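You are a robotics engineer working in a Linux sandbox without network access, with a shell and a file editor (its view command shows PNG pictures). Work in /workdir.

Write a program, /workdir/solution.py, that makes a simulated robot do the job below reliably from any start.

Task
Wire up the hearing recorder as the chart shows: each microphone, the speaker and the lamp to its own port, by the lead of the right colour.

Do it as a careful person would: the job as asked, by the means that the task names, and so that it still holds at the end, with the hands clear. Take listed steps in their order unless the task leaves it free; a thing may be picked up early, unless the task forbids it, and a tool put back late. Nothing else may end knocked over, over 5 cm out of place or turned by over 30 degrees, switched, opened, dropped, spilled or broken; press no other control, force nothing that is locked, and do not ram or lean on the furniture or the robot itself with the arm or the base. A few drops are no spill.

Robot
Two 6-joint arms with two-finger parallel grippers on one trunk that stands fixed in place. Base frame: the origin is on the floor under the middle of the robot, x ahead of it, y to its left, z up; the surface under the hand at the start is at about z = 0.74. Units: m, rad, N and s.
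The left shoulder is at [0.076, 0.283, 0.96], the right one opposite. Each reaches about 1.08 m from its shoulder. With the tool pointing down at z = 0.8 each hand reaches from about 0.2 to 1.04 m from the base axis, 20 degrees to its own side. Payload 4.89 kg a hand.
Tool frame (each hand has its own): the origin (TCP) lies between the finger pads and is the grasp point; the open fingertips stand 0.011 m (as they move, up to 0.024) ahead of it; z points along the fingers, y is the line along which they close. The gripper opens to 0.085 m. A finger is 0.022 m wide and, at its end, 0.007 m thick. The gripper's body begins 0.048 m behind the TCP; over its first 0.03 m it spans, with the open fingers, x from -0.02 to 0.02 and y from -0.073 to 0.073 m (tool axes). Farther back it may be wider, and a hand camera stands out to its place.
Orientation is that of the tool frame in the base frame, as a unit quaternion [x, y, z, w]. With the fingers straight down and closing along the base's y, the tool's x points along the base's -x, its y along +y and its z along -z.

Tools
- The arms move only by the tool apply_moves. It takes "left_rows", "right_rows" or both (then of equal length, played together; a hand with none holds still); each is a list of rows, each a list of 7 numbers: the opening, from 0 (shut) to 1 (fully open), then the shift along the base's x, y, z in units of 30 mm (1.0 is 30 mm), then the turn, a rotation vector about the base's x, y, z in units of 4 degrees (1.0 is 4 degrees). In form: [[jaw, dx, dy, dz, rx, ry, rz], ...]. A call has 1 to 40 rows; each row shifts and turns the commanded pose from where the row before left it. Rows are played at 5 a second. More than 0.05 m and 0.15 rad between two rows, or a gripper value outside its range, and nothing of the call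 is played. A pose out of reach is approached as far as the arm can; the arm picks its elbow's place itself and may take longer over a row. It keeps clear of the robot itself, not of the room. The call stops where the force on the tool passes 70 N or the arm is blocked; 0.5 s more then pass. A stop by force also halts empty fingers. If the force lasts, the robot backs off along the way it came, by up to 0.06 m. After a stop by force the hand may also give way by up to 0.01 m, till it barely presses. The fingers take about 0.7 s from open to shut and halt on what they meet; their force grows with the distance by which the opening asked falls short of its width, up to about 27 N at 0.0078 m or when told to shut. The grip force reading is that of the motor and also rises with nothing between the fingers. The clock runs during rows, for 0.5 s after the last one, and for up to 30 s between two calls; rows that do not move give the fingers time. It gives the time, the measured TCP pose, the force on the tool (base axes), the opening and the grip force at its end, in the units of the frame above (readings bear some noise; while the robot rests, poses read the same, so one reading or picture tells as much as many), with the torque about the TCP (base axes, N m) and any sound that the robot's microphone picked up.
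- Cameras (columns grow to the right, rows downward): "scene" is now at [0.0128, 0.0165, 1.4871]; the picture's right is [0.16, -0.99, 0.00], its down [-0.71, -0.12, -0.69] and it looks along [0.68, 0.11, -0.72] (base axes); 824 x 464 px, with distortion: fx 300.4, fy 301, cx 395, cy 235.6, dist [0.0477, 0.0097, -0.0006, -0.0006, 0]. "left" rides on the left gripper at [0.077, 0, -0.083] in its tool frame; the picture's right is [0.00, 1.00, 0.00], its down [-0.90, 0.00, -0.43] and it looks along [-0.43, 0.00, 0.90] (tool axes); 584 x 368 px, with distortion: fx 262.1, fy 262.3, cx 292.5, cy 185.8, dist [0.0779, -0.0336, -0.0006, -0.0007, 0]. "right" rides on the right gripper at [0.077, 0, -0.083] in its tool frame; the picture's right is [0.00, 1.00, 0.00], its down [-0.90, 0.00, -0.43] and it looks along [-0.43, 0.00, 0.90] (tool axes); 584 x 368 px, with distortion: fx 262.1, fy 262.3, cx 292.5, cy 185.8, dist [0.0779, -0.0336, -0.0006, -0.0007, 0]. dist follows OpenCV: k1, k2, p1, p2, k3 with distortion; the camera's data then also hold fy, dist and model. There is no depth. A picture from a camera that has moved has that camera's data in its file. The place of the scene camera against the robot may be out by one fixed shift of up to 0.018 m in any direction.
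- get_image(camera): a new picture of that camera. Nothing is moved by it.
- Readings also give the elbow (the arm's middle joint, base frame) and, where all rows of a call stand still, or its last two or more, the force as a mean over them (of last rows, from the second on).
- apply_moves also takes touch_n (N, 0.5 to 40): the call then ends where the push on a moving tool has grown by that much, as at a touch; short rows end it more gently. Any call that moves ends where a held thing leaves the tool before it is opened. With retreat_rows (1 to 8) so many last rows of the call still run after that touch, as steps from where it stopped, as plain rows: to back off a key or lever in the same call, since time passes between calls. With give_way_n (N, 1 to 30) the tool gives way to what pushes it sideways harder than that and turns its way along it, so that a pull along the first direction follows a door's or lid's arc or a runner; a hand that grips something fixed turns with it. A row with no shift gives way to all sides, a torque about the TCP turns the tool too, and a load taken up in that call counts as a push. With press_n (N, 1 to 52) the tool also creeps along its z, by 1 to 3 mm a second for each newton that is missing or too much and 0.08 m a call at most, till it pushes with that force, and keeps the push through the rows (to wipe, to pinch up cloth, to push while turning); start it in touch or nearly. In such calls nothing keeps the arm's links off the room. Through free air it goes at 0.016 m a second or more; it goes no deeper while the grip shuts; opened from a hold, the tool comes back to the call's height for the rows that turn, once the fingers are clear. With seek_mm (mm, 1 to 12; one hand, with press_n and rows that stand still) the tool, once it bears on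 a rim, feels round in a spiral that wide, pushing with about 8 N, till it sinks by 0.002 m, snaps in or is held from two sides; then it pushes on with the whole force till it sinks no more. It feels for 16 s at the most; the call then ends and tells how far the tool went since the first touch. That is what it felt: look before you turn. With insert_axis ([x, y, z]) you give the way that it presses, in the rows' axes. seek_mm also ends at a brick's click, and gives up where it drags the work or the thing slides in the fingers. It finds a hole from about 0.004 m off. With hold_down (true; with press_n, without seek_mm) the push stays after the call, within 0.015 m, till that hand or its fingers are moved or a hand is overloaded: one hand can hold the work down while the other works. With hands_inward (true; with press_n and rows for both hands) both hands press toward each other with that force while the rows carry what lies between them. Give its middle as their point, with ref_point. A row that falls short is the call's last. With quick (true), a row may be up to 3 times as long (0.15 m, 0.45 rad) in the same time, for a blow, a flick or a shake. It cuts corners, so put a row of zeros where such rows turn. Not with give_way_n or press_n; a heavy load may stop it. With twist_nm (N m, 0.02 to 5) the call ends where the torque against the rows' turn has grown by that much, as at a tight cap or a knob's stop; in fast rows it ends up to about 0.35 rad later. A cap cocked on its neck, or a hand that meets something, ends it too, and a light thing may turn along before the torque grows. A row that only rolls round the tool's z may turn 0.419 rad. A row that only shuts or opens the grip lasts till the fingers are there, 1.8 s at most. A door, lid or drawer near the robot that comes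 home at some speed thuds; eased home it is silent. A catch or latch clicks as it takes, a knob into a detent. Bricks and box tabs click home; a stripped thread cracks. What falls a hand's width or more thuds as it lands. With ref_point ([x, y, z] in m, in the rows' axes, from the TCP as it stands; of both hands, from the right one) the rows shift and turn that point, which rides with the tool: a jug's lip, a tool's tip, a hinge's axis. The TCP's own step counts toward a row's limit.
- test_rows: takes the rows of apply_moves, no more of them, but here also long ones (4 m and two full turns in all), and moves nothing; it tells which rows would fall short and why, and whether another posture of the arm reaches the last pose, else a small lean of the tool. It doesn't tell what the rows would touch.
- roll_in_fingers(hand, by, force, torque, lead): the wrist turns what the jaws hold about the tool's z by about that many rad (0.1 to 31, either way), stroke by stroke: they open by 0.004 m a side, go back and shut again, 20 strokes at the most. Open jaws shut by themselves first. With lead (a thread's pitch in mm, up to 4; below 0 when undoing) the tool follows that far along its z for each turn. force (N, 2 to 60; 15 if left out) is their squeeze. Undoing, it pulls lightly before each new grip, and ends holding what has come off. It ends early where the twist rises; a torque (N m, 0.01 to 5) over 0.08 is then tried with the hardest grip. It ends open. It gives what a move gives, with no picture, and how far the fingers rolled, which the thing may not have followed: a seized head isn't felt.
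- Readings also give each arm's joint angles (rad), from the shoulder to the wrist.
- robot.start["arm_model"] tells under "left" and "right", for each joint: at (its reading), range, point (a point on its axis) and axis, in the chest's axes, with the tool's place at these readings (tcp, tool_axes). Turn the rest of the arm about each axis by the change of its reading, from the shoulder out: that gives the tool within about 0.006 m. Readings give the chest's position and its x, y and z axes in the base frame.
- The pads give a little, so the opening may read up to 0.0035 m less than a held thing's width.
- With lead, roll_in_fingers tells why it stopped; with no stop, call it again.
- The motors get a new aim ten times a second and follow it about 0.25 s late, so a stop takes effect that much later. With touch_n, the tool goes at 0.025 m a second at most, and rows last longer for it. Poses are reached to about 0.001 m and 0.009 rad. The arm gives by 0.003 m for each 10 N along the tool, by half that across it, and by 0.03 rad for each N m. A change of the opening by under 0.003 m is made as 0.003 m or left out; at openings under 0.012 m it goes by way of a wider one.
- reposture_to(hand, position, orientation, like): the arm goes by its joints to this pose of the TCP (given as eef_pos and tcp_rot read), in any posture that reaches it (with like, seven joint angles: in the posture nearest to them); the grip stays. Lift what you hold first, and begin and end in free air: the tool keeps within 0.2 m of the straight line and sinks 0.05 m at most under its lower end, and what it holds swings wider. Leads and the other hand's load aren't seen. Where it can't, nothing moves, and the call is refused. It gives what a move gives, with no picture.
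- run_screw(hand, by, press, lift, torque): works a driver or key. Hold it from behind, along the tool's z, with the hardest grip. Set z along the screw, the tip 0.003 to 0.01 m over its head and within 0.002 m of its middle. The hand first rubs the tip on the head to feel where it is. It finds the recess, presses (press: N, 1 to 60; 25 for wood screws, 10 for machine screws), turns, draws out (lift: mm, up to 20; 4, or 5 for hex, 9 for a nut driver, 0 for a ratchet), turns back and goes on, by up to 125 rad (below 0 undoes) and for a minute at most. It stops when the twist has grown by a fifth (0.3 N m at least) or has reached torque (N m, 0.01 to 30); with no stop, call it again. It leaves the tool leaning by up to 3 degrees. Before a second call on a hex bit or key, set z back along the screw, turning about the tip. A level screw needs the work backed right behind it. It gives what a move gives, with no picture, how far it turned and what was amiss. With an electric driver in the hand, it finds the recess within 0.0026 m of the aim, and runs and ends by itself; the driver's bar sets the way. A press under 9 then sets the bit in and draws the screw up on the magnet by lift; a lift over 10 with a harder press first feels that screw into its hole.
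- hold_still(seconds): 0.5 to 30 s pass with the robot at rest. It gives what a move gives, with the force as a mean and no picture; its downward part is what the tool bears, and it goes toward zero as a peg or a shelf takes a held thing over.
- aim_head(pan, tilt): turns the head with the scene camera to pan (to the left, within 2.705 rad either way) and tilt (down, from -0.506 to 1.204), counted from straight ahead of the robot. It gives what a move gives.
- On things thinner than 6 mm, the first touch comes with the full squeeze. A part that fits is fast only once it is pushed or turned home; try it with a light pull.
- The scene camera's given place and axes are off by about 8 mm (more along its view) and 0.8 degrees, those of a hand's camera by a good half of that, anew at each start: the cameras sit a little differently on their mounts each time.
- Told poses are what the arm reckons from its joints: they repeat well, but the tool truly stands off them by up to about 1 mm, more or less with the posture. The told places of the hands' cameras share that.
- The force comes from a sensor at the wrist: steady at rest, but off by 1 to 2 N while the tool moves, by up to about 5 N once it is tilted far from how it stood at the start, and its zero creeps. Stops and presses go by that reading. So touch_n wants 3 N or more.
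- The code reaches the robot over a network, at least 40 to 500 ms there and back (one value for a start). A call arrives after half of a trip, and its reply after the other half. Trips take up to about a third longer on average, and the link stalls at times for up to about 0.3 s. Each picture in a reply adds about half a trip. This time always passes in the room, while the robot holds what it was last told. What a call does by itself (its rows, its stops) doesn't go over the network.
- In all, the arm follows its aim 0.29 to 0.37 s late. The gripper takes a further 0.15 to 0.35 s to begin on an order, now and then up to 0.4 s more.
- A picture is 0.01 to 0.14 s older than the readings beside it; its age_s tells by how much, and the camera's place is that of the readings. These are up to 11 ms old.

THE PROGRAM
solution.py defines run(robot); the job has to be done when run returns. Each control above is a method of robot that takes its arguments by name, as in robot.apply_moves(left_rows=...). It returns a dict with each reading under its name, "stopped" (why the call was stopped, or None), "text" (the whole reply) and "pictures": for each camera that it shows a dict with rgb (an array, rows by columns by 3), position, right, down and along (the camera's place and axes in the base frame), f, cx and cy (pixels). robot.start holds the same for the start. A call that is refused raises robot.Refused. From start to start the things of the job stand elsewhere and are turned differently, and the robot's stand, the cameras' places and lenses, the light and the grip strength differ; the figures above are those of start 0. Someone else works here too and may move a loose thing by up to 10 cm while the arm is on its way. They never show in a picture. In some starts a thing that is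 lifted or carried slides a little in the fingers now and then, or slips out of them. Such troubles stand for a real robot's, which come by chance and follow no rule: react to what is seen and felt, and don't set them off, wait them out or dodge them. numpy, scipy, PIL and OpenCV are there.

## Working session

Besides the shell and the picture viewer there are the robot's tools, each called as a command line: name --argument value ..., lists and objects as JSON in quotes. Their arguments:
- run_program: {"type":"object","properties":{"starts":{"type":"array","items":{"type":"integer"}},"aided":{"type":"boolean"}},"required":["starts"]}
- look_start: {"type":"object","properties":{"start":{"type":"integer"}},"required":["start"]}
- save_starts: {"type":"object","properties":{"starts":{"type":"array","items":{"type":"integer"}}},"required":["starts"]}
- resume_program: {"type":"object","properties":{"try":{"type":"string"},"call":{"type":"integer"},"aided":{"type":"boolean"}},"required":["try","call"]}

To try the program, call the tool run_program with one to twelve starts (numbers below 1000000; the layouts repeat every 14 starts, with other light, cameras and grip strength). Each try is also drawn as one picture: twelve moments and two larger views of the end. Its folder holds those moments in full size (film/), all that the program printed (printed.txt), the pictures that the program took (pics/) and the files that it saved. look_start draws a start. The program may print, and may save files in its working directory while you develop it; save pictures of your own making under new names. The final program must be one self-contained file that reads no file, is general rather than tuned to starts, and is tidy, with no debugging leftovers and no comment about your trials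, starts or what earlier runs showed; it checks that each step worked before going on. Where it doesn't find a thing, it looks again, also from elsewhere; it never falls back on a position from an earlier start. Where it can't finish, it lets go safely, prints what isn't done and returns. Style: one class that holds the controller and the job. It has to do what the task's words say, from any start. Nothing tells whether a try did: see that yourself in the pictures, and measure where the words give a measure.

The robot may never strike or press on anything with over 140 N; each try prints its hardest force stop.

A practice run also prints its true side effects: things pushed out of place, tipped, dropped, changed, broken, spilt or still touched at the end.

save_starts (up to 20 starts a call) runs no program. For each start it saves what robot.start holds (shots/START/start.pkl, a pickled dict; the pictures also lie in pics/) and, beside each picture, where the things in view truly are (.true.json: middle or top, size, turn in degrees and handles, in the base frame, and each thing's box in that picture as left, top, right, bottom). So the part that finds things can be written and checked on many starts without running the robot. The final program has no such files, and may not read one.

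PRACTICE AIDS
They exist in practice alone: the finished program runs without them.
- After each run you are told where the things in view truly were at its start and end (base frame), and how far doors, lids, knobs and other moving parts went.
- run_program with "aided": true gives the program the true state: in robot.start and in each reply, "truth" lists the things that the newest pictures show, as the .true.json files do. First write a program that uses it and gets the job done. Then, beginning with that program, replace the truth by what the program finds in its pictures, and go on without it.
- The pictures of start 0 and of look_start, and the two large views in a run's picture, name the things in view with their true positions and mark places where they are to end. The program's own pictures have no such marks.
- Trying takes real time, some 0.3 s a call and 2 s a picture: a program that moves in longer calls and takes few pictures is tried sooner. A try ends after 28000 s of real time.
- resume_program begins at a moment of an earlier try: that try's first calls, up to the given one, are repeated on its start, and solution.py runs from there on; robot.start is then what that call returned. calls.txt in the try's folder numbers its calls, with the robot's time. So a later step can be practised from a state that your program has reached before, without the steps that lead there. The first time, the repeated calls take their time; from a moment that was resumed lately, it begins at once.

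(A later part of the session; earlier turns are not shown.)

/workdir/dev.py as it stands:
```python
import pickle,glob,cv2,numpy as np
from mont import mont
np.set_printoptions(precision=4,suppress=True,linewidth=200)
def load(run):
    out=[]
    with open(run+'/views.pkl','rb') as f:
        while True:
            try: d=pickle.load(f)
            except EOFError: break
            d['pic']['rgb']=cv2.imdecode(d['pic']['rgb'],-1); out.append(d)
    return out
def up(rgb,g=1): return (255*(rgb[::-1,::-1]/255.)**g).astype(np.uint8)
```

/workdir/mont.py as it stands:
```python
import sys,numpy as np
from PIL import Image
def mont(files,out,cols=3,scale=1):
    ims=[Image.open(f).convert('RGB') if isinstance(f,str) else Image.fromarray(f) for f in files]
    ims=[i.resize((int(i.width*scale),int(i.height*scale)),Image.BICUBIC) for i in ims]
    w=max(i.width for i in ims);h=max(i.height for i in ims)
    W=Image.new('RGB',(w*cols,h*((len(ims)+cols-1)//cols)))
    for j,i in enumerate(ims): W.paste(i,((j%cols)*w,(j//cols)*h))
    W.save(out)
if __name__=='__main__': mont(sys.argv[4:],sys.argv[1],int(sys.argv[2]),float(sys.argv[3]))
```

run_program --starts '[0,5]' --aided true

```text
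start 0: the program ran to its end; ended at 1045 s after 569 calls; force stops 0; side effects: none; picture: runs/014_start0/film.png
truly, at the start (base frame, m): red lead middle [0.668, 0.27, 0.753]; red plug middle [0.777, 0.234, 0.756], turned -90.0 degrees; red plug middle [0.777, 0.306, 0.756], turned -90.0 degrees; blue lead middle [0.668, 0.4, 0.753]; blue plug middle [0.777, 0.364, 0.756], turned -90.0 degrees; blue plug middle [0.777, 0.436, 0.756], turned -90.0 degrees; green lead middle [0.668, 0.14, 0.753]; green plug middle [0.777, 0.104, 0.756], turned -90.0 degrees; green plug middle [0.777, 0.176, 0.756], turned -90.0 degrees; yellow lead middle [0.668, 0.01, 0.753]; yellow plug middle [0.777, 0.046, 0.756], turned -90.0 degrees; yellow plug middle [0.777, -0.026, 0.756], turned -90.0 degrees; white lead middle [0.668, -0.25, 0.753]; white plug middle [0.778, -0.214, 0.756], turned -90.0 degrees; white plug middle [0.778, -0.286, 0.756], turned -90.0 degrees; orange lead middle [0.668, -0.12, 0.753]
truly, at the end (base frame, m): red lead middle [0.735, 0.296, 0.763]; red plug middle [0.821, 0.171, 0.776], turned -91.0 degrees; red plug middle [0.823, 0.426, 0.776], turned -89.0 degrees; blue lead middle [0.713, 0.194, 0.763]; blue plug middle [0.819, 0.133, 0.776], turned -91.0 degrees; blue plug middle [0.822, 0.251, 0.776], turned -90.0 degrees; green lead middle [0.73, 0.218, 0.762]; green plug middle [0.82, 0.095, 0.776], turned -91.0 degrees; green plug middle [0.821, 0.337, 0.776], turned -89.0 degrees; yellow lead middle [0.708, -0.014, 0.761]; yellow plug middle [0.818, 0.057, 0.776], turned -91.0 degrees; yellow plug middle [0.784, -0.143, 0.773], turned -149.0 degrees; white lead middle [0.685, -0.255, 0.758]; white plug middle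 [0.769, -0.214, 0.756], turned -96.0 degrees; white plug middle [0.815, -0.274, 0.776], turned -91.0 degrees; orange lead middle [0.675, -0.062, 0.753]
Stopped early: the right arm was stopped on its way: stopped in row 4 (right hand): the held thing left the tool; the commanded pose is now the measured one
Not done: the yellow lead is not in its socket at [ 0.831 -0.187  0.775].
Not done: the white lead is not in its socket at [0.831 0.018 0.775].
Not done: the orange lead is not in its socket at [ 0.831 -0.02   0.775].
Not done: the orange lead is not in its socket at [ 0.831 -0.1    0.775].

start 5: the program ran to its end; ended at 645 s after 364 calls; force stops 0; side effects: none; picture: runs/014_start5/film.png
truly, at the start (base frame, m): red lead middle [0.733, 0.216, 0.753]; red plug middle [0.843, 0.181, 0.756], turned -90.0 degrees; red plug middle [0.843, 0.253, 0.756], turned -90.0 degrees; blue lead middle [0.733, 0.346, 0.753]; blue plug middle [0.842, 0.311, 0.756], turned -90.0 degrees; blue plug middle [0.842, 0.383, 0.756], turned -90.0 degrees; green lead middle [0.734, 0.086, 0.753]; green plug middle [0.844, 0.051, 0.756], turned -90.0 degrees; green plug middle [0.843, 0.123, 0.756], turned -90.0 degrees; yellow lead middle [0.735, -0.044, 0.753]; yellow plug middle [0.844, -0.007, 0.756], turned -90.0 degrees; yellow plug middle [0.845, -0.079, 0.756], turned -90.0 degrees; white lead middle [0.737, -0.304, 0.753]; white plug middle [0.846, -0.267, 0.756], turned -90.0 degrees; white plug middle [0.846, -0.339, 0.756], turned -90.0 degrees; orange lead middle [0.736, -0.174, 0.753]
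truly, at the end (base frame, m): red lead middle [0.801, 0.241, 0.763]; red plug middle [0.889, 0.117, 0.776], turned -90.0 degrees; red plug middle [0.886, 0.372, 0.776], turned -89.0 degrees; blue lead middle [0.781, 0.139, 0.763]; blue plug middle [0.888, 0.079, 0.776], turned -90.0 degrees; blue plug middle [0.888, 0.197, 0.776], turned -89.0 degrees; green lead middle [0.798, 0.164, 0.762]; green plug middle [0.889, 0.041, 0.776], turned -90.0 degrees; green plug middle [0.887, 0.284, 0.776], turned -89.0 degrees; yellow lead middle [0.799, -0.118, 0.765]; yellow plug middle [0.889, 0.003, 0.776], turned -89.0 degrees; yellow plug middle [0.891, -0.239, 0.776], turned -90.0 degrees; white lead middle [0.816, -0.181, 0.769]; white plug middle [0.889, -0.035, 0.776], turned -89.0 degrees; white plug middle [0.891, -0.327, 0.776], turned -91.0 degrees; orange lead middle [0.782, -0.109, 0.761]
```

```bash
cd /workdir && python cond.py runs/014_start5 | cut -c1-420; python cond.py runs/014_start0 | cut -c1-520
```

```text
["FRAME [0.8972 0.0339 0.74  ] 0.41903634738158846 {'left': np.float64(0.7555042241626159), 'right': np.float64(0.7564937187557684)} {'left': array([ 0.4, -5.5,  2.5, -1.9, -4.6,  2.5]), 'right': array("]
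0: green [0.8971 0.0416 0.7751] M[] | 11.4:2N 7.3:4N 5.5:9N 4.2:11N 2.8:10N 1.6:10N!snap 0.2:10N 0.3:1N d(-0.2,0.0) True 276
1: green [0.8957 0.2844 0.7752] M[] | 11.3:2N 7.9:5N 5.8:10N 5.0:14N 4.9:14N 3.9:18N 1.9:14N -0.3:16N!snap -0.4:18N -0.3:4N d(0.2,-0.3) True 346
2: yellow [0.8974 0.0036 0.7751] M[] | 11.3:1N 6.8:2N 4.4:7N 2.0:8N -0.7:8N!snap -0.8:17N -0.6:0N d(0.0,-0.2) True 411
3: red [0.8964 0.1175 0.7753] M[] | 11.3:1N 7.3:4N 5.0:8N 3.8:12N 3.3:14N 0.2:11N!snap -0.7:12N -0.6:2N d(0.1,-0.1) True 482
4: blue [0.8967 0.0796 0.7752] M[] | 11.0:1N 7.9:4N 5.0:7N 3.9:11N 3.1:12N 2.7:14N 0.3:12N!snap -0.5:12N -0.3:1N d(-0.4,-0.2) True 569
5: blue [0.8961 0.1975 0.7752] M[] | 11.1:1N 8.2:6N 6.1:9N 4.8:13N 4.5:16N 3.7:18N 2.2:16N 0.9:16N -0.3:16N!snap -0.4:16N -0.2:1N d(-0.3,0.1) True 657
6: red [0.8954 0.3721 0.775 ] M[] | 11.1:3N 8.2:6N 6.0:8N 4.9:14N 4.4:16N 3.8:19N 3.6:20N 0.5:16N!snap 0.4:16N 0.6:1N d(0.3,0.4) True 746
7: yellow [ 0.8994 -0.2404 0.7773] M[] | 11.3:-1N 7.5:4N 5.2:8N 4.3:12N 3.5:13N 3.2:14N 0.4:11N!snap -0.8:12N -0.6:-0N d(-0.2,-0.7) True 827
8: white [ 0.8999 -0.3283 0.7774] M[] | 11.4:0N 7.7:3N 4.9:5N 3.0:10N 2.5:12N 1.6:17N 1.2:18N -2.7:15N!snap -2.8:15N -2.6:1N d(0.4,-0.6) True 905
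9: orange [ 0.8984 -0.0732 0.7772] M[] | 7.2:1N 4.0:7N 2.4:12N 1.0:12N -0.6:12N!snap -1.8:14N -1.7:5N d(0.2,-0.4) True 975
10: orange [ 0.8991 -0.1532 0.7771] M[] | 6.6:2N 3.7:8N 2.6:13N 2.0:15N -0.8:11N!snap -2.3:12N -2.2:5N d(0.0,-0.6) True 1052
11: white [ 0.8976 -0.0343 0.7752] M[] | 11.2:-0N 7.4:2N 3.7:3N 2.4:10N 1.9:13N 0.8:17N 0.4:20N -3.8:14N!snap -3.9:16N -3.7:4N d(0.1,-0.5) True 1160
["FRAME [0.831 0.062 0.74 ] -0.02277791418059427 {'left': np.float64(0.7562006607902552), 'right': np.float64(0.7548818721206861)} {'left': array([ 3.2,  1.2, -4.9, -0.3, 12.1, -3.1]), 'right': array([-"]
0: green [0.831 0.094 0.7756] M[] | 11.3:4N 7.8:5N 6.0:9N 3.4:9N 1.4:10N!snap 0.9:13N 1.0:2N d(0.3,0.0) True 161
1: green [0.8309 0.3371 0.7754] M[] | 11.9:5N 8.5:6N 7.2:10N 6.3:15N 5.9:17N 5.2:21N 5.1:21N 1.6:17N!snap 1.6:17N 1.8:2N d(0.2,0.2) True 240
2: red [0.8315 0.1702 0.7753] M[] | 11.6:2N 8.0:3N 5.4:8N 3.4:9N 1.4:9N!snap 0.3:11N 0.4:1N d(-0.1,0.1) True 308
3: blue [0.8314 0.1321 0.7753] M[] | 11.4:3N 8.6:6N 6.5:7N 5.6:12N 5.2:14N 4.3:17N 3.2:16N 2.4:16N 1.2:16N!snap 1.2:16N 1.4:1N d(-0.1,0.2) True 409
4: blue [0.831 0.2501 0.7756] M[] | 11.3:1N 8.0:4N 5.7:8N 4.5:11N 3.9:12N 1.8:13N -0.4:13N!snap -0.4:13N -0.3:2N d(0.3,-0.2) True 493
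5: red [0.8311 0.4251 0.7753] M[] | 12.4:8N 12.2:17N | 11.1:3N 8.1:6N 5.9:10N 4.6:14N 3.9:17N 3.6:18N 1.8:17N 0.0:17N!snap -0.1:17N 0.1:2N d(0.1,-1.8) True 610
6: yellow [0.831 0.056 0.7756] M[] | 11.3:3N 8.2:5N 6.1:8N 5.1:12N 4.7:13N 2.9:15N 1.1:15N!snap 1.0:15N 1.2:2N d(0.3,-0.1) True 686
7: yellow [ 0.8308 -0.1869 0.7751] M[] | 11.4:3N 7.8:6N 6.7:12N 6.2:15N 5.4:18N 5.0:20N 3.6:24N 1.5:21N 0.4:24N -0.2:23N 
      423.4 lay_down r [ 0.7717 -0.0879 0.8211] err [0. 0. 0.] F [0.5, -0.1, 1.2] w 0.0 stopped in row 9 (right hand): the held thing left the tool; the commanded pose is now the measured one 
     d(-0.2,-1.0) False 807
8: yellow [ 0.8308 -0.1869 0.7751]  False 848
9: white [ 0.831 -0.2749 0.775 ] M[] | 13.2:11N 12.3:14N 12.1:15N | 13.4:10N 12.2:14N 10.5:11N 8.6:11N!snap 7.8:13N 7.8:4N d(0.3,-2.3) True 951
10: orange [ 0.8307 -0.02 0.7753] M[] | 10.2:10N 9.1:14N 8.8:15N | 9.9:11N 9.3:14N | 10.1:11N 9.4:14N 9.1:16N | 9.6:11N 9.1:14N | 10.0:10N 9.4:12N | 9.4:11N 9.0:14N | 9.7:9N 8.7:14N 8.4:15N | 13.4:22N 13.4:19N | 9.3:11N 8.6:15N 8.2:16N 
      590.6 lay_down r [ 0.7607 -0.0809 0.8202] err [-0.5 1.2 -0.4] F [1.0, 0.5, 0.7] w 0.0127 
     
      594.2 lay_down r [ 0.7615 -0.0821 0.7776] err [ 0.3 -0. 0. ] F [0.8, 0.6, 1.3] w 0.0127 
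     d(0.7,3.2) False 1261
11: orange [ 0.8307 -0.02 0.7753] M[] | 10.1:9N 9.5:12N | 9.6:10N 9.0:14N | 10.0:11N 8.9:14N 8.5:16N | 9.6:10N 8.7:14N 8.5:14N | 10.1:9N 8.9:14N 8.5:15N | 9.7:11N 8.7:14N 8.4:15N | 9.6:9N 8.8:13N 8.4:14N | 13.0:20N 13.0:15N | 9.3:12N 8.7:13N 
      692.9 lay_down r [ 0.7639 -0.0804 0.8202] err [-0.4 -0.4 -0.4] F [0.8, 0.3, 1.0] w 0.0127 
     
      696.5 lay_down r [ 0.7641 -0.0803 0.7776] err [-0.2 -0.3 0. ] F [0.8, 0.2, 0.9] w 0.0127 
     d(0.6,3.5) False 1575
12: orange [ 0.8309 -0.0999 0.7751] 
      710.6 grasp r [ 0.7559 -0.1447 0.7929] err [ 1.1 -0.7 0.1] F [0.6, 0.4, 3.8] w 0.0253 stopped in row 5 (right hand): the force on the tool changed by as much as was asked; the commanded pose now lies on the ro
      False 1593
13: orange [ 0.8309 -0.0999 0.7751] 
      720.7 grasp r [ 0.7534 -0.1442 0.7937] err [-0.7 0.7 -0. ] F [0.4, 0.2, 4.0] w 0.0253 stopped in row 4 (right hand): the force on the tool changed by as much as was asked; the commanded pose now lies on the ro
      False 1613
14: white [0.8313 0.0179 0.7754] 
      739.2 grasp r [ 0.7586 -0.2119 0.7995] err [-0.1 0.1 -0. ] F [-0.7, -1.0, 4.2] w 0.0296 stopped in row 3 (right hand): the force on the tool changed by as much as was asked; the commanded pose now lies on the 
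      False 1646
15: white [0.8313 0.0179 0.7754] 
      767.3 grasp r [ 0.7587 -0.213 0.7921] err [-0.7 0.4 -0. ] F [-3.9, 0.3, 3.3] w 0.0289 stopped in row 4 (right hand): the force on the tool changed by as much as was asked; the commanded pose now lies on the ro
      False 1693
16: orange [ 0.8307 -0.02 0.7753] M[] | 9.3:9N 8.2:14N 7.9:15N | 9.6:8N 7.9:14N 7.4:17N | 9.3:9N 8.6:13N 8.4:13N | 9.3:9N 8.6:12N 8.0:14N | 9.6:8N 8.4:12N 8.0:14N | 9.5:8N 8.6:12N 8.5:12N | 8.9:9N 8.1:13N 7.8:15N | 12.3:18N 12.3:16N | 12.4:16N 12.3:15N 
      866.8 lay_down r [ 0.7647 -0.0794 0.8203] err [-0.2 0. -0.3] F [0.5, 0.3, 0.4] w 0.0131 
     
      870.4 lay_down r [ 0.7646 -0.0795 0.7781] err [-0.3 -0.1 0.5] F [0.2, -0.3, 1.3] w 0.0131 
     d(-0.2,0.7) False 2051
17: orange [ 0.8307 -0.02 0.7753] M[] | 9.5:7N 8.2:12N 7.7:14N | 9.8:7N 8.0:12N 7.5:14N | 9.0:8N 7.8:13N 7.4:14N | 9.0:7N 7.7:13N 7.3:15N | 8.9:7N 7.8:12N 7.3:14N | 9.3:9N 8.0:11N 7.4:14N | 9.7:7N 8.4:10N 8.0:12N | 12.3:18N 12.3:15N | 11.9:15N 11.8:15N 
      973.9 lay_down r [ 0.7651 -0.0796 0.8201] err [-0.2 -0. -0.5] F [0.5, 0.5, 0.7] w 0.0127 
     
      977.5 lay_down r [ 0.7656 -0.0796 0.7778] err [ 0.3 -0. 0.2] F [0.4, 0.1, 1.4] w 0.0127 
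     d(0.5,0.1) False 2415
18: orange [ 0.8309 -0.0999 0.7751] 
      991.6 grasp r [ 0.7556 -0.1449 0.7971] err [ 0.2 0.2 -0.1] F [-0.2, -0.6, 3.6] w 0.0249 stopped in row 3 (right hand): the force on the tool changed by as much as was asked; the commanded pose now lies on the 
      False 2431
19: orange [ 0.8309 -0.0999 0.7751] 
      1005.0 grasp r [ 0.7552 -0.144 0.7966] err [-0.1 0.6 0. ] F [-0.8, 0.0, 3.3] w 0.0249 stopped in row 3 (right hand): the force on the tool changed by as much as was asked; the commanded pose now lies on the ro
      False 2452
20: yellow [ 0.8308 -0.1869 0.7751] 
      1021.2 grasp r [ 0.7556 -0.1446 0.796 ] err [-0.9 0.4 0. ] F [0.0, -0.3, 3.5] w 0.0249 stopped in row 4 (right hand): the force on the tool changed by as much as was asked; the commanded pose now lies on the r
      False 2473
21: yellow [ 0.8308 -0.1869 0.7751]  False 2494
22: white [0.8313 0.0179 0.7754] 
      1041.0 locate r [ 0.786 -0.1454 0.8398] err [0. 0. 0.] F [0.3, 0.0, 1.2] w 0.0249 stopped in row 4 (right hand): the held thing left the tool; the commanded pose is now the measured one 
    
```

```bash
cd /workdir && awk '/CONNECT/{n++} n==2||n==8' runs/014_start0/log.txt | grep -vE "look|PLUGS" | sed 's/  */ /g' | cut -c1-170 | paste -sd'\n' | awk '/gap asked/{printf " %s\n",$0;next}{printf "%s%s",(p?"\n":""),$0; p=($0!~/push/)}' | grep -v '^$'; cat runs/007_start0/printed.txt | head -40 | cut -c1-250; ls runs/007_start0
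```

```text
CONNECT green [0.8309 0.3371 0.7754]
 140.4 locate l [0.7402 0.1763 0.8744] err [ 0.1 -0.1 -0.6] F [-0.7, -0.2, -0.3] w 0.0249 
 143.3 close_in l [0.766 0.177 0.8271] err [-0.3 0.6 0.2] F [-1.2, 0.6, -0.1] w 0.0249 
 145.4 grasp l [0.7662 0.1763 0.7986] err [-0.2 -0.1 -0.3] F [-0.9, 0.1, 0.2] w 0.0249 
 147.8 grasp l [0.7662 0.1761 0.7772] err [-0.2 -0.3 0.3] F [-1.1, 0.6, 0.4] w 0.0249 
 149.6 grasp l [0.7662 0.1761 0.7773] err [0. 0. 0.1] F [-1.0, 0.5, 0.6] w 0.0127 
 153.4 insert l [0.7751 0.3191 0.8313] err [ 0.5 -0. -0.1] F [-0.9, 0.1, -0.1] w 0.0127 
 MOUTH [0. 0. 0.] []
 156.1 insert l [0.7885 0.3368 0.7964] err [-0.1 -0.3 -0. ] F [-0.9, 0.5, 0.2] w 0.0127 
 157.7 insert l [0.7935 0.3373 0.7968] err [-0.1 0.2 0.4] F [-0.7, 0.4, -0.1] w 0.0127 
 FEED [0.8106 0.3371 0.7964] 0.014
 159.5 push l [0.7987 0.3374 0.7968] err [-0.9 0.3 0.4] F [-4.7, -0.5, 0.4] w 0.0127   gap asked 11.0 got 11.9 T [0.03, -0.04, 0.01]
 161.1 push l [0.8021 0.3374 0.7969] err [-1.1 0. 0.1] F [-6.3, -0.2, 0.0] w 0.0127   gap asked 7.4 got 8.5 T [0.01, -0.01, 0.01]
 162.7 push l [0.8034 0.3375 0.7968] err [-3.2 0.1 -0.1] F [-10.2, 0.8, 1.5] w 0.0127   gap asked 4.0 got 7.2 T [0.02, 0.01, 0.02]
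 164.2 push l [0.8043 0.3372 0.7972] err [-3.6 -0.3 0.4] F [-15.1, 0.9, 2.3] w 0.0127   gap asked 2.7 got 6.3 T [0.01, 0.09, 0.03]
 165.6 push l [0.8047 0.3372 0.7972] err [-4.1 0. 0. ] F [-16.7, 0.8, 2.2] w 0.0127   gap asked 1.8 got 5.9 T [0.04, 0.14, 0.03]
 167.0 push l [0.8054 0.3371 0.7973] err [-5.3 -0.1 0.1] F [-20.6, 0.6, 2.3] w 0.0127   gap asked -0.1 got 5.2 T [0.03, 0.18, 0.02]
 168.4 push l [0.8055 0.3371 0.7973] err [-5.9 0. 0. ] F [-21.0, 0.7, 2.3] w 0.0127   gap asked -0.8 got 5.1 T [0.02, 0.19, 0.01]
 169.8 push l [0.809 0.3373 0.797 ] err [-4.5 0.2 -0.3] F [-17.4, 0.9, 2.7] w 0.0127 ['heard: snap']  gap asked -2.9 got 1.6 T [0.03, 0.15, 0.02]
 171.2 push l [0.809 0.3373 0.797 ] err [-4.5 0. 0. ] F [-17.2, 0.8, 2.4] w 0.0127   gap asked -2.9 got 1.6 T [0.03, 0.12, 0.02]
 172.8 push l [0.8088 0.3373 0.7966] err [-0.2 0. -0.4] F [-1.6, 0.1, -0.4] w 0.0127   gap asked 1.6 got 1.8 T [0.05, -0.11, 0.02]
 174.6 let_go l [0.8088 0.3373 0.7966] err [-0.2 0. -0.4] F [-1.0, 0.6, 0.2] w 0.022 
 176.8 let_go l [0.7905 0.3374 0.8469] err [ 0.3 0.1 -0.1] F [-0.9, 0.4, 0.0] w 0.022 
RESULT green [0.8309 0.3371 0.7754] True 240
CONNECT yellow [ 0.8308 -0.1869 0.7751]
 380.9 park l [0.5312 0.4419 0.9804] err [ 0.1 -0.2 0.4] F [-0.1, 0.0, -0.1] w 0.022 
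 384.9 locate r [ 0.7414 -0.026 0.8741] err [ 0.1 0.1 -0.9] F [0.2, -0.1, 1.2] w 0.0253 
 387.7 close_in r [ 0.7665 -0.0271 0.8258] err [ 0.2 -0.8 0.2] F [0.2, 0.1, 1.1] w 0.0253 
 390.0 grasp r [ 0.7674 -0.0256 0.7978] err [0.4 0.6 0.2] F [0.0, 0.5, 2.0] w 0.0253 
 392.4 grasp r [ 0.7674 -0.0266 0.7758] err [ 0.4 -0.4 0.2] F [0.4, 0.2, 1.3] w 0.0253 
 394.2 grasp r [ 0.7674 -0.0266 0.776 ] err [0. 0. 0.2] F [0.5, 0.0, 1.9] w 0.0127 
 397.9 insert r [ 0.7747 -0.1681 0.8308] err [-0.5 0.8 -0.4] F [0.4, 0.6, 1.1] w 0.0127 
 MOUTH [0. 0. 0.] []
 400.6 insert r [ 0.7891 -0.1874 0.7967] err [-0.1 -0.5 0.5] F [0.1, 0.7, 1.3] w 0.0127 
 402.2 insert r [ 0.7938 -0.1865 0.7955] err [-0.4 0.4 -0.7] F [-0.2, 0.5, 1.2] w 0.0127 
 FEED [ 0.8112 -0.1869 0.7962] 0.014
 404.0 push r [ 0.7998 -0.1869 0.795 ] err [-0.4 0. -1.2] F [-2.9, 0.4, -1.0] w 0.0127   gap asked 11.0 got 11.4 T [-0.05, 0.21, -0.01]
 405.6 push r [ 0.8034 -0.1872 0.7947] err [-0.9 -0.3 -0.3] F [-5.5, 0.9, 0.2] w 0.0127   gap asked 6.9 got 7.8 T [0.0, 0.15, 0.02]
 407.2 push r [ 0.8045 -0.187 0.7952] err [-3.4 0.2 0.5] F [-12.2, 0.4, 2.8] w 0.0127   gap asked 3.3 got 6.7 T [-0.02, 0.3, 0.02]
 408.6 push r [ 0.805 -0.187 0.7953] err [-4. 0. 0.1] F [-14.9, -0.1, 3.3] w 0.0127   gap asked 2.2 got 6.2 T [-0.05, 0.33, -0.02]
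 410.0 push r [ 0.8058 -0.1869 0.795 ] err [-5.2 0.1 -0.3] F [-17.8, -1.2, 3.9] w 0.0127   gap asked 0.2 got 5.4 T [-0.02, 0.41, -0.02]
 411.4 push r [ 0.8062 -0.1869 0.795 ] err [-5.6 0. 0. ] F [-19.8, -1.3, 3.6] w 0.0127   gap asked -0.6 got 5.0 T [-0.04, 0.39, -0.05]
 413.0 push r [ 0.8076 -0.1868 0.7953] err [-6.6 0.1 0.3] F [-23.6, -0.5, 4.4] w 0.0127   gap asked -3.0 got 3.6 T [-0.04, 0.52, -0.02]
 414.4 push r [ 0.8097 -0.187 0.7951] err [-5.9 -0.2 -0.2] F [-20.6, -2.2, 3.5] w 0.0127   gap asked -4.4 got 1.5 T [-0.06, 0.47, -0.07]
 415.8 push r [ 0.8108 -0.1871 0.7954] err [-6.9 -0.1 0.3] F [-23.6, -0.3, 4.7] w 0.0127   gap asked -6.5 got 0.4 T [-0.04, 0.55, -0.03]
 417.2 push r [ 0.8114 -0.1871 0.7952] err [-7.4 0. -0.2] F [-23.4, -0.2, 4.7] w 0.0127   gap asked -7.6 got -0.2 T [-0.03, 0.55, -0.01]
 421.0 insert r [ 0.7953 -0.1872 0.7948] err [ 6.1 -0.1 -0.4] F [18.8, 2.6, -4.4] w 0.0127 
 423.4 lay_down r [ 0.7717 -0.0879 0.8211] err [0. 0. 0.] F [0.5, -0.1, 1.2] w 0.0 stopped in row 9 (right hand): the held thing left the tool; the commanded pose is now 
 425.4 let_go r [ 0.7717 -0.0881 0.8209] err [ 0. -0.2 -0.2] F [0.4, 0.2, 1.4] w 0.022 
 427.6 let_go r [ 0.7524 -0.0877 0.8713] err [-0.4 0.2 0.2] F [0.5, 0.4, 0.8] w 0.022 
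RESULT yellow [ 0.8308 -0.1869 0.7751] False 807
calls.txt
film
film.png
log.txt
p_1.pkl
p_10.pkl
p_11.pkl
p_13.pkl
p_14.pkl
p_15.pkl
p_17.pkl
p_18.pkl
p_19.pkl
p_2.pkl
p_21.pkl
p_22.pkl
p_23.pkl
p_25.pkl
p_26.pkl
p_27.pkl
p_29.pkl
p_3.pkl
p_30.pkl
p_31.pkl
p_33.pkl
p_34.pkl
p_35.pkl
p_37.pkl
p_38.pkl
p_39.pkl
p_41.pkl
p_42.pkl
p_43.pkl
p_45.pkl
p_46.pkl
p_47.pkl
p_5.pkl
p_6.pkl
p_7.pkl
p_9.pkl
p_o00.pkl
p_o01.pkl
p_o02.pkl
p_o03.pkl
p_o04.pkl
p_o05.pkl
p_o06.pkl
p_o07.pkl
p_o08.pkl
p_o09.pkl
p_o10.pkl
p_o11.pkl
pics
printed.txt
solution.py
```

```bash
cd /workdir && rm -f v/a.png && python -c "
from dev import *
V=load('runs/014_start0')
sel=[v for v in V if v['tag']=='find_mouth']
print([(v['n'],v['ctx']['colour']) for v in sel])
mont([up(sel[i]['pic']['rgb']) for i in (0,1,3,7,8,9)],'v/a.png',3,1)
"
```

```text
[(22, 'green'), (25, 'green'), (28, 'red'), (31, 'blue'), (34, 'blue'), (37, 'red'), (40, 'yellow'), (43, 'yellow'), (54, 'white'), (57, 'orange'), (60, 'orange'), (80, 'orange'), (83, 'orange')]
```

View /workdir/v/a.png

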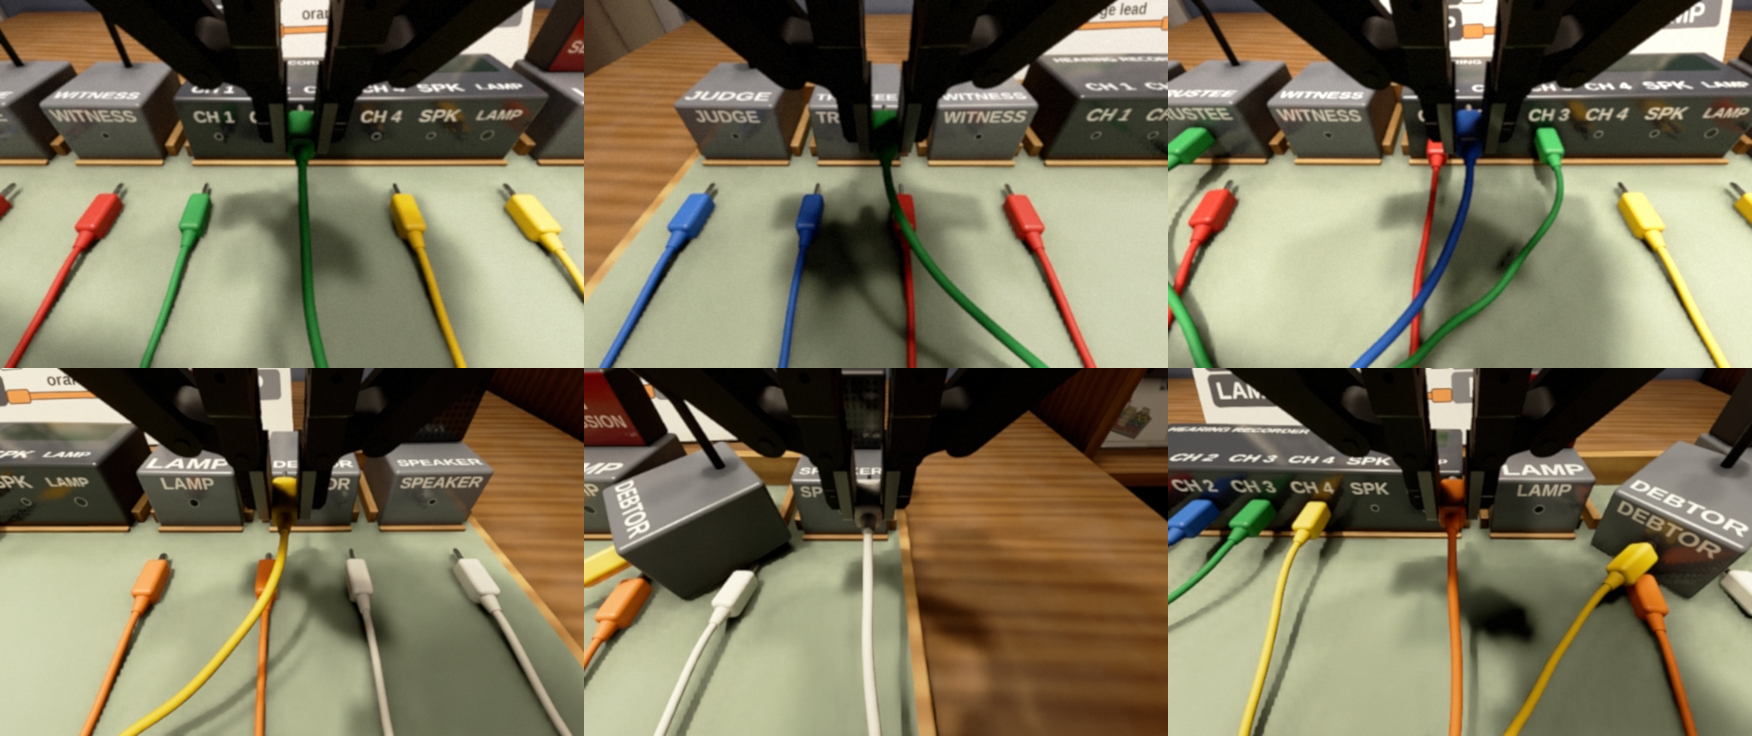

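```bash
cd /workdir && cat runs/007_start0/solution.py | tail -75; sed 's/  */ /g' runs/007_start0/log.txt | cut -c1-220 | head -60
```

```text
import numpy as np, cv2, pickle
from scipy.spatial.transform import Rotation as Rot
DOWN=Rot.from_quat([0,1,0,0])
def ori(yaw=0,pitch=0):
    return Rot.from_euler('z',yaw,degrees=True)*Rot.from_euler('y',-pitch,degrees=True)*DOWN
def log(*a):
    with open('log.txt','a') as f: print(*a,file=f)
class C:
    def __init__(s,robot):
        s.r=robot; s.last=robot.start; s.jaw={'left':1.,'right':1.}; s.n=0
    def pos(s,h): return np.array(s.last[h+'_eef_pos'])
    def rot(s,h): return Rot.from_quat(s.last[h+'_tcp_rot'])
    def go(s,h,p=None,R=None,jaw=None,step=.04,hold=0,**kw):
        if jaw is not None: s.jaw[h]=jaw
        d=np.zeros(3) if p is None else np.array(p)-s.pos(h)
        w=np.zeros(3) if R is None else (R*s.rot(h).inv()).as_rotvec()
        n=int(max(1,np.ceil(np.linalg.norm(d)/step),np.ceil(np.linalg.norm(w)/.12)))
        rows=[[s.jaw[h],*(d/n/.03),*(np.degrees(w)/n/4)]]*n+[[s.jaw[h],0,0,0,0,0,0]]*hold
        s.last=s.r.apply_moves(**{h+'_rows':[list(map(float,r)) for r in rows]},**kw)
        L=s.last
        log(h,'t',L['time'],'want',None if p is None else np.round(p,4),'got',L[h+'_eef_pos'],L[h+'_tcp_rot'],'F',L[h+'_wrist_force'],'w',L[h+'_grip_width'],(L['stopped'] or '')[:90],'mean',L.get(h+'_mean force'),[l for l in L['text'].split('\n') if not l.startswith(('left','right','chest','head','time','stopped'))])
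        return L
    def pic(s,c,name=None):
        r=s.r.get_image(camera=c); p=r['pictures'][c]
        s.n+=1
        pickle.dump(dict(p,tcp=s.pos(c) if c!='scene' else None,rot=s.rot(c).as_matrix() if c!='scene' else None),open(f'p_{name or s.n}.pkl','wb'))
        return p
    def rel(s,h,d,n=1,hold=2,jaw=None,**kw):
        if jaw is not None: s.jaw[h]=jaw
        rows=[[s.jaw[h],*(np.array(d)/n/.03),0,0,0]]*n+[[s.jaw[h],0,0,0,0,0,0]]*hold
        L=s.last=s.r.apply_moves(**{h+'_rows':[list(map(float,r)) for r in rows]},**kw)
        log('rel',np.round(np.array(d)*1000,1),L[h+'_eef_pos'],L[h+'_tcp_rot'],'F',L[h+'_wrist_force'],'T',L[h+'_torque'],L[h+'_grip_width'],(L['stopped'] or '')[:90],[l for l in L['text'].split('\n') if not l.startswith(('left','right','chest','head','time','stopped'))])
        return L
    def tr(s,name):
        log([(t['centre'],t.get('yaw'),t.get('tilt')) for t in s.last['truth'] if t['name']==name])
S=dict(JUDGE=.425,TRUSTEE=.3375,WITNESS=.250,CH1=.170,CH2=.132,CH3=.094,CH4=.056,SPK=.018,LAMPP=-.020,LAMP=-.100,DEBTOR=-.1875,SPEAKER=-.275)
def plugs(c,h,col):
    r=c.r.get_image(camera=h)
    return [t for t in r['truth'] if t['name']==col+' plug' and t['centre'][0]<.812]
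def do(c,h,col,y,sock):
    log('=====',col,y,sock)
    P=20
    c.go(h,[.78,y,.83],ori(0,P),jaw=.3,hold=1)
    T=plugs(c,h,col);log(T)
    t=min(T,key=lambda t:abs(t['centre'][1]-y)) if T else dict(centre=[.7755,y,.756],yaw=-90)
    a=t['yaw']+90; u=np.array([np.cos(np.radians(a)),np.sin(np.radians(a)),0])
    off=.0085-(.002 if col=='orange' else 0)
    g=np.array(t['centre'])-off*u; g[2]=.7772
    R=ori(a,P)
    c.go(h,g+[0,0,.04],R,hold=1);c.pic(h)
    c.go(h,g,R,step=.005,touch_n=6);c.go(h,g,R,hold=1) if not c.last['stopped'] else None
    c.go(h,jaw=0,hold=3);c.pic(h)
    c.go(h,g+[-.005,0,.045],R,step=.02)
    R=ori(0,P)
    c.go(h,[.775,S[sock],.822],R,step=.025)
    c.go(h,[.79,S[sock],.7972],R,step=.02,hold=1)
    c.go(h,[.794,S[sock],.7972],R,step=.02,hold=1);c.pic(h)
    c.rel(h,[.012+(.004 if col=='orange' else 0),0,0],n=6)
    c.rel(h,[.014-(.004 if col=='orange' else 0),0,0],n=7)
    c.rel(h,[-.003,0,0])
    c.go(h,jaw=.26,hold=3)
    c.go(h,c.pos(h)+[-.015,0,.05],R)
    c.go(h,[.70,.27 if h=='left' else -.11,.93],ori(0,0),jaw=1,hold=1);c.pic(h,f'o{c.k:02d}');c.k+=1
def run(robot):
    c=C(robot);c.k=0
    c.go('right',[.55,-.3,1.0])
    for a in [('green',.104,'CH3'),('green',.176,'TRUSTEE'),('red',.234,'CH1'),('blue',.364,'CH2'),('blue',.436,'WITNESS'),('red',.306,'JUDGE')]: do(c,'left',*a)
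    c.go('left',[.55,.4,1.0])
    for a in [('yellow',.046,'CH4'),('yellow',-.026,'DEBTOR'),('orange',-.084,'LAMPP'),('orange',-.156,'LAMP'),('white',-.286,'SPEAKER'),('white',-.214,'SPK')]: do(c,'right',*a)
    c.go('right',[.55,-.3,1.0])
right t 2.0 want [ 0.55 -0.3 1. ] got [0.5501, -0.3004, 1.0002] [-0.001, 1.0, 0.002, 0.0] F [0.5, 0.7, 0.6] w 0.0851 mean None []
===== green 0.104 CH3
left t 5.0 want [0.78 0.104 0.83 ] got [0.7796, 0.1036, 0.83] [0.002, 0.985, 0.001, 0.174] F [-0.8, -0.1, -0.2] w 0.0256 mean None []
[{'name': 'green plug', 'centre': [0.777, 0.104, 0.756], 'size': [0.013, 0.013, 0.051], 'yaw': -90.0, 'tilt': 90, 'foot_top_z': [0.75, 0.763]}, {'name': 'green plug', 'centre': [0.777, 0.176, 0.756], 'size': [0.013, 0.01
left t 6.4 want [0.7685 0.104 0.8172] got [0.7687, 0.1041, 0.8169] [-0.001, 0.985, -0.001, 0.174] F [-0.6, 0.1, 0.2] w 0.0256 mean None []
left t 8.9 want [0.7685 0.104 0.7772] got [0.7689, 0.104, 0.7771] [-0.001, 0.985, -0.001, 0.174] F [-0.7, 0.1, 0.6] w 0.0256 mean None []
left t 10.1 want [0.7685 0.104 0.7772] got [0.7684, 0.1035, 0.7769] [0.0, 0.985, 0.003, 0.174] F [-0.7, 0.3, 0.2] w 0.0256 mean None []
left t 12.1 want None got [0.7684, 0.1035, 0.7769] [0.0, 0.985, 0.003, 0.174] F [-0.7, 0.5, -0.1] w 0.0127 mean [-0.63, 0.36, 0.09] []
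left t 13.7 want [0.7635 0.104 0.8222] got [0.7632, 0.1044, 0.8222] [-0.001, 0.985, -0.001, 0.174] F [-0.6, 0.1, -0.3] w 0.0127 mean None []
left t 14.7 want [0.775 0.094 0.822] got [0.7747, 0.0937, 0.8222] [-0.001, 0.985, -0.001, 0.174] F [-0.7, 0.3, -0.3] w 0.0127 mean None []
left t 16.1 want [0.79 0.094 0.7972] got [0.7905, 0.0945, 0.7969] [0.001, 0.985, 0.001, 0.172] F [-0.8, 0.1, 0.1] w 0.0127 mean None []
left t 17.3 want [0.794 0.094 0.7972] got [0.7941, 0.0942, 0.7972] [0.001, 0.985, 0.001, 0.172] F [-1.0, 0.0, 0.1] w 0.0127 mean None []
rel [12. 0. 0.] [0.8048, 0.0943, 0.7966] [-0.001, 0.985, -0.001, 0.172] F [-4.7, 1.6, -1.8] T [0.04, 0.0, 0.05] 0.0127 []
rel [14. 0. 0.] [0.8122, 0.0942, 0.7968] [0.0, 0.986, 0.001, 0.167] F [-27.8, 5.4, 2.1] T [0.13, 0.12, 0.13] 0.0127 ['heard: snap']
rel [-3. 0. 0.] [0.8122, 0.0942, 0.7967] [0.0, 0.986, 0.0, 0.168] F [-16.9, 2.7, 0.9] T [0.07, 0.13, 0.1] 0.0127 []
left t 26.3 want None got [0.8122, 0.0943, 0.7967] [0.0, 0.986, 0.0, 0.168] F [-0.9, -0.1, -0.1] w 0.022 mean [-1.13, 0.04, -0.07] []
left t 27.5 want [0.7972 0.0943 0.8467] got [0.8021, 0.0939, 0.8468] [0.0, 0.984, 0.001, 0.18] F [-0.7, -0.1, -0.2] w 0.022 mean None []
left t 29.7 want [0.7 0.27 0.93] got [0.6996, 0.2703, 0.9308] [0.001, 1.0, -0.003, -0.001] F [-0.1, -0.6, -0.2] w 0.0851 mean None []
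===== green 0.176 TRUSTEE
left t 31.6 want [0.78 0.176 0.83 ] got [0.7807, 0.1755, 0.8299] [0.001, 0.985, 0.001, 0.174] F [-0.8, 0.4, 0.5] w 0.0253 mean None []
[{'name': 'green plug', 'centre': [0.778, 0.176, 0.756], 'size': [0.013, 0.013, 0.051], 'yaw': -90.0, 'tilt': 90, 'foot_top_z': [0.75, 0.763]}]
left t 33.0 want [0.7695 0.176 0.8172] got [0.7689, 0.1764, 0.8178] [0.0, 0.985, 0.0, 0.175] F [-0.8, 0.1, 0.4] w 0.0253 mean None []
left t 35.8 want [0.7695 0.176 0.7772] got [0.7699, 0.1764, 0.7766] [0.0, 0.985, 0.0, 0.175] F [-0.7, 0.3, 0.3] w 0.0253 mean None []
left t 37.0 want [0.7695 0.176 0.7772] got [0.77, 0.1765, 0.7778] [0.0, 0.985, -0.001, 0.17] F [-1.1, 0.2, 0.2] w 0.0253 mean None []
left t 39.0 want None got [0.77, 0.1764, 0.7778] [0.0, 0.985, -0.001, 0.17] F [-0.9, 0.4, 0.2] w 0.0127 mean [-0.85, 0.38, 0.16] []
left t 40.5 want [0.7645 0.176 0.8222] got [0.7642, 0.1756, 0.8217] [0.0, 0.985, 0.0, 0.174] F [-0.8, 0.4, -0.1] w 0.0127 mean None []
left t 42.8 want [0.775 0.3375 0.822 ] got [0.7747, 0.3379, 0.8215] [-0.002, 0.985, 0.002, 0.174] F [-0.9, -0.1, -0.3] w 0.0127 mean None []
left t 44.2 want [0.79 0.3375 0.7972] got [0.7904, 0.3367, 0.7972] [-0.002, 0.985, 0.002, 0.174] F [-1.0, 0.0, 0.0] w 0.0127 mean None []
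left t 45.4 want [0.794 0.3375 0.7972] got [0.7935, 0.3381, 0.7972] [0.001, 0.985, -0.003, 0.174] F [-1.0, 0.1, -0.5] w 0.0127 mean None []
rel [12. 0. 0.] [0.8033, 0.3377, 0.7973] [0.002, 0.985, -0.004, 0.171] F [-7.2, -0.9, -0.9] T [0.02, 0.08, -0.01] 0.0127 []
rel [14. 0. 0.] [0.8135, 0.3377, 0.7973] [0.001, 0.986, -0.003, 0.167] F [-20.3, 0.0, 3.1] T [0.01, 0.13, 0.02] 0.0127 ['heard: snap']
rel [-3. 0. 0.] [0.8135, 0.3378, 0.7971] [0.001, 0.985, -0.004, 0.17] F [-10.7, -0.5, 1.4] T [-0.01, 0.02, -0.01] 0.0127 []
left t 54.5 want None got [0.8134, 0.3377, 0.7971] [0.001, 0.985, -0.004, 0.17] F [-0.8, -0.1, -0.2] w 0.022 mean [-1.09, 0.18, -0.12] []
left t 55.6 want [0.7984 0.3377 0.8471] got [0.801, 0.3378, 0.8476] [0.002, 0.984, 0.002, 0.177] F [-1.0, 0.5, 0.0] w 0.022 mean None []
left t 57.5 want [0.7 0.27 0.93] got [0.7001, 0.2704, 0.93] [-0.001, 1.0, 0.0, 0.002] F [-0.4, 0.3, -0.2] w 0.0851 mean None []
===== red 0.234 CH1
left t 59.4 want [0.78 0.234 0.83 ] got [0.7804, 0.2339, 0.8299] [-0.001, 0.986, -0.002, 0.169] F [-0.9, 0.1, -0.1] w 0.026 mean None []
[{'name': 'red plug', 'centre': [0.777, 0.234, 0.756], 'size': [0.013, 0.013, 0.051], 'yaw': -90.0, 'tilt': 90, 'foot_top_z': [0.75, 0.763]}, {'name': 'red plug', 'centre': [0.777, 0.306, 0.756], 'size': [0.013, 0.013, 0
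left t 60.8 want [0.7685 0.234 0.8172] got [0.7682, 0.2336, 0.8174] [0.003, 0.985, 0.002, 0.174] F [-0.7, 0.1, 0.1] w 0.026 mean None []
left t 63.5 want [0.7685 0.234 0.7772] got [0.7685, 0.2338, 0.7764] [-0.001, 0.985, -0.001, 0.175] F [-0.8, 0.3, 0.1] w 0.026 mean None []
left t 64.8 want [0.7685 0.234 0.7772] got [0.7687, 0.2336, 0.7774] [-0.001, 0.985, -0.001, 0.175] F [-0.8, 0.6, -0.1] w 0.026 mean None []
left t 67.0 want None got [0.7687, 0.2336, 0.7773] [-0.001, 0.985, -0.001, 0.175] F [-0.9, 0.4, 0.4] w 0.0127 mean [-0.77, 0.43, 0.13] []
left t 68.5 want [0.7635 0.234 0.8222] got [0.7629, 0.2341, 0.8226] [-0.001, 0.985, 0.003, 0.174] F [-0.5, 0.7, -0.5] w 0.0127 mean None []
left t 69.9 want [0.775 0.17 0.822] got [0.7751, 0.1701, 0.8217] [0.002, 0.984, -0.002, 0.176] F [-0.7, 0.4, -0.5] w 0.0127 mean None []
left t 71.3 want [0.79 0.17 0.7972] got [0.7901, 0.1705, 0.7973] [-0.002, 0.985, -0.002, 0.171] F [-1.1, 0.2, -0.2] w 0.0127 mean None []
left t 72.5 want [0.794 0.17 0.7972] got [0.7943, 0.1694, 0.7978] [0.002, 0.985, 0.001, 0.174] F [-1.3, 0.3, -0.1] w 0.0127 mean None []
rel [12. 0. 0.] [0.8054, 0.1701, 0.7972] [0.001, 0.985, 0.002, 0.172] F [-3.8, 2.0, 0.1] T [0.01, -0.1, 0.04] 0.0127 []
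rel [14. 0. 0.] [0.8127, 0.17, 0.7974] [0.002, 0.986, 0.004, 0.167] F [-25.1, 5.0, 3.7] T [0.13, 0.1, 0.06] 0.0127 ['heard: snap']
rel [-3. 0. 0.] [0.8127, 0.1701, 0.7973] [0.001, 0.986, 0.003, 0.168] F [-18.1, 2.9, 2.1] T [0.08, 0.07, 0.06] 0.0127 []
left t 81.5 want None got [0.8127, 0.1701, 0.7973] [0.001, 0.986, 0.003, 0.168] F [-0.8, -0.1, 0.1] w 0.022 mean [-1.22, 0.19, -0.14] []
left t 82.7 want [0.7977 0.1701 0.8473] got [0.8021, 0.1698, 0.8475] [0.0, 0.984, -0.002, 0.179] F [-1.1, 0.4, 0.0] w 0.022 mean None []
left t 84.8 want [0.7 0.27 0.93] got [0.7004, 0.2699, 0.93] [0.002, 1.0, 0.001, 0.003] F [-0.3, 0.1, 0.1] w 0.0851 mean None []
===== blue 0.364 CH2
left t 86.8 want [0.78 0.364 0.83 ] got [0.7797, 0.3638, 0.8302] [-0.001, 0.985, 0.002, 0.171] F [-1.2, 0.2, 0.3] w 0.026 mean None []
[{'name': 'blue plug', 'centre': [0.777, 0.364, 0.756], 'size': [0.013, 0.013, 0.051], 'yaw': -90.0, 'tilt': 90, 'foot_top_z': [0.75, 0.763]}, {'name': 'blue plug', 'centre': [0.777, 0.436, 0.756], 'size': [0.013, 0.013,
left t 88.2 want [0.7685 0.364 0.8172] got [0.7688, 0.3639, 0.8169] [-0.002, 0.985, -0.002, 0.172] F [-0.9, 0.1, -0.1] w 0.026 mean None []
left t 90.8 want [0.7685 0.364 0.7772] got [0.7689, 0.3637, 0.7771] [-0.001, 0.984, -0.001, 0.175] F [-0.7, 0.5, -0.2] w 0.026 mean None []
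left t 91.9 want [0.7685 0.364 0.7772] got [0.7681, 0.3643, 0.7771] [0.004, 0.985, 0.002, 0.174] F [-0.8, 0.3, 0.0] w 0.026 mean None []
left t 93.9 want None got [0.7681, 0.3643, 0.7771] [0.004, 0.985, 0.002, 0.174] F [-0.8, 0.3, -0.1] w 0.0131 mean [-0.89, 0.35, -0.12] []
left t 95.5 want [0.7635 0.364 0.8222] got [0.7641, 0.3639, 0.8215] [-0.002, 0.985, -0.002, 0.172] F [-1.0, 0.6, -0.3] w 0.0131 mean None []
```

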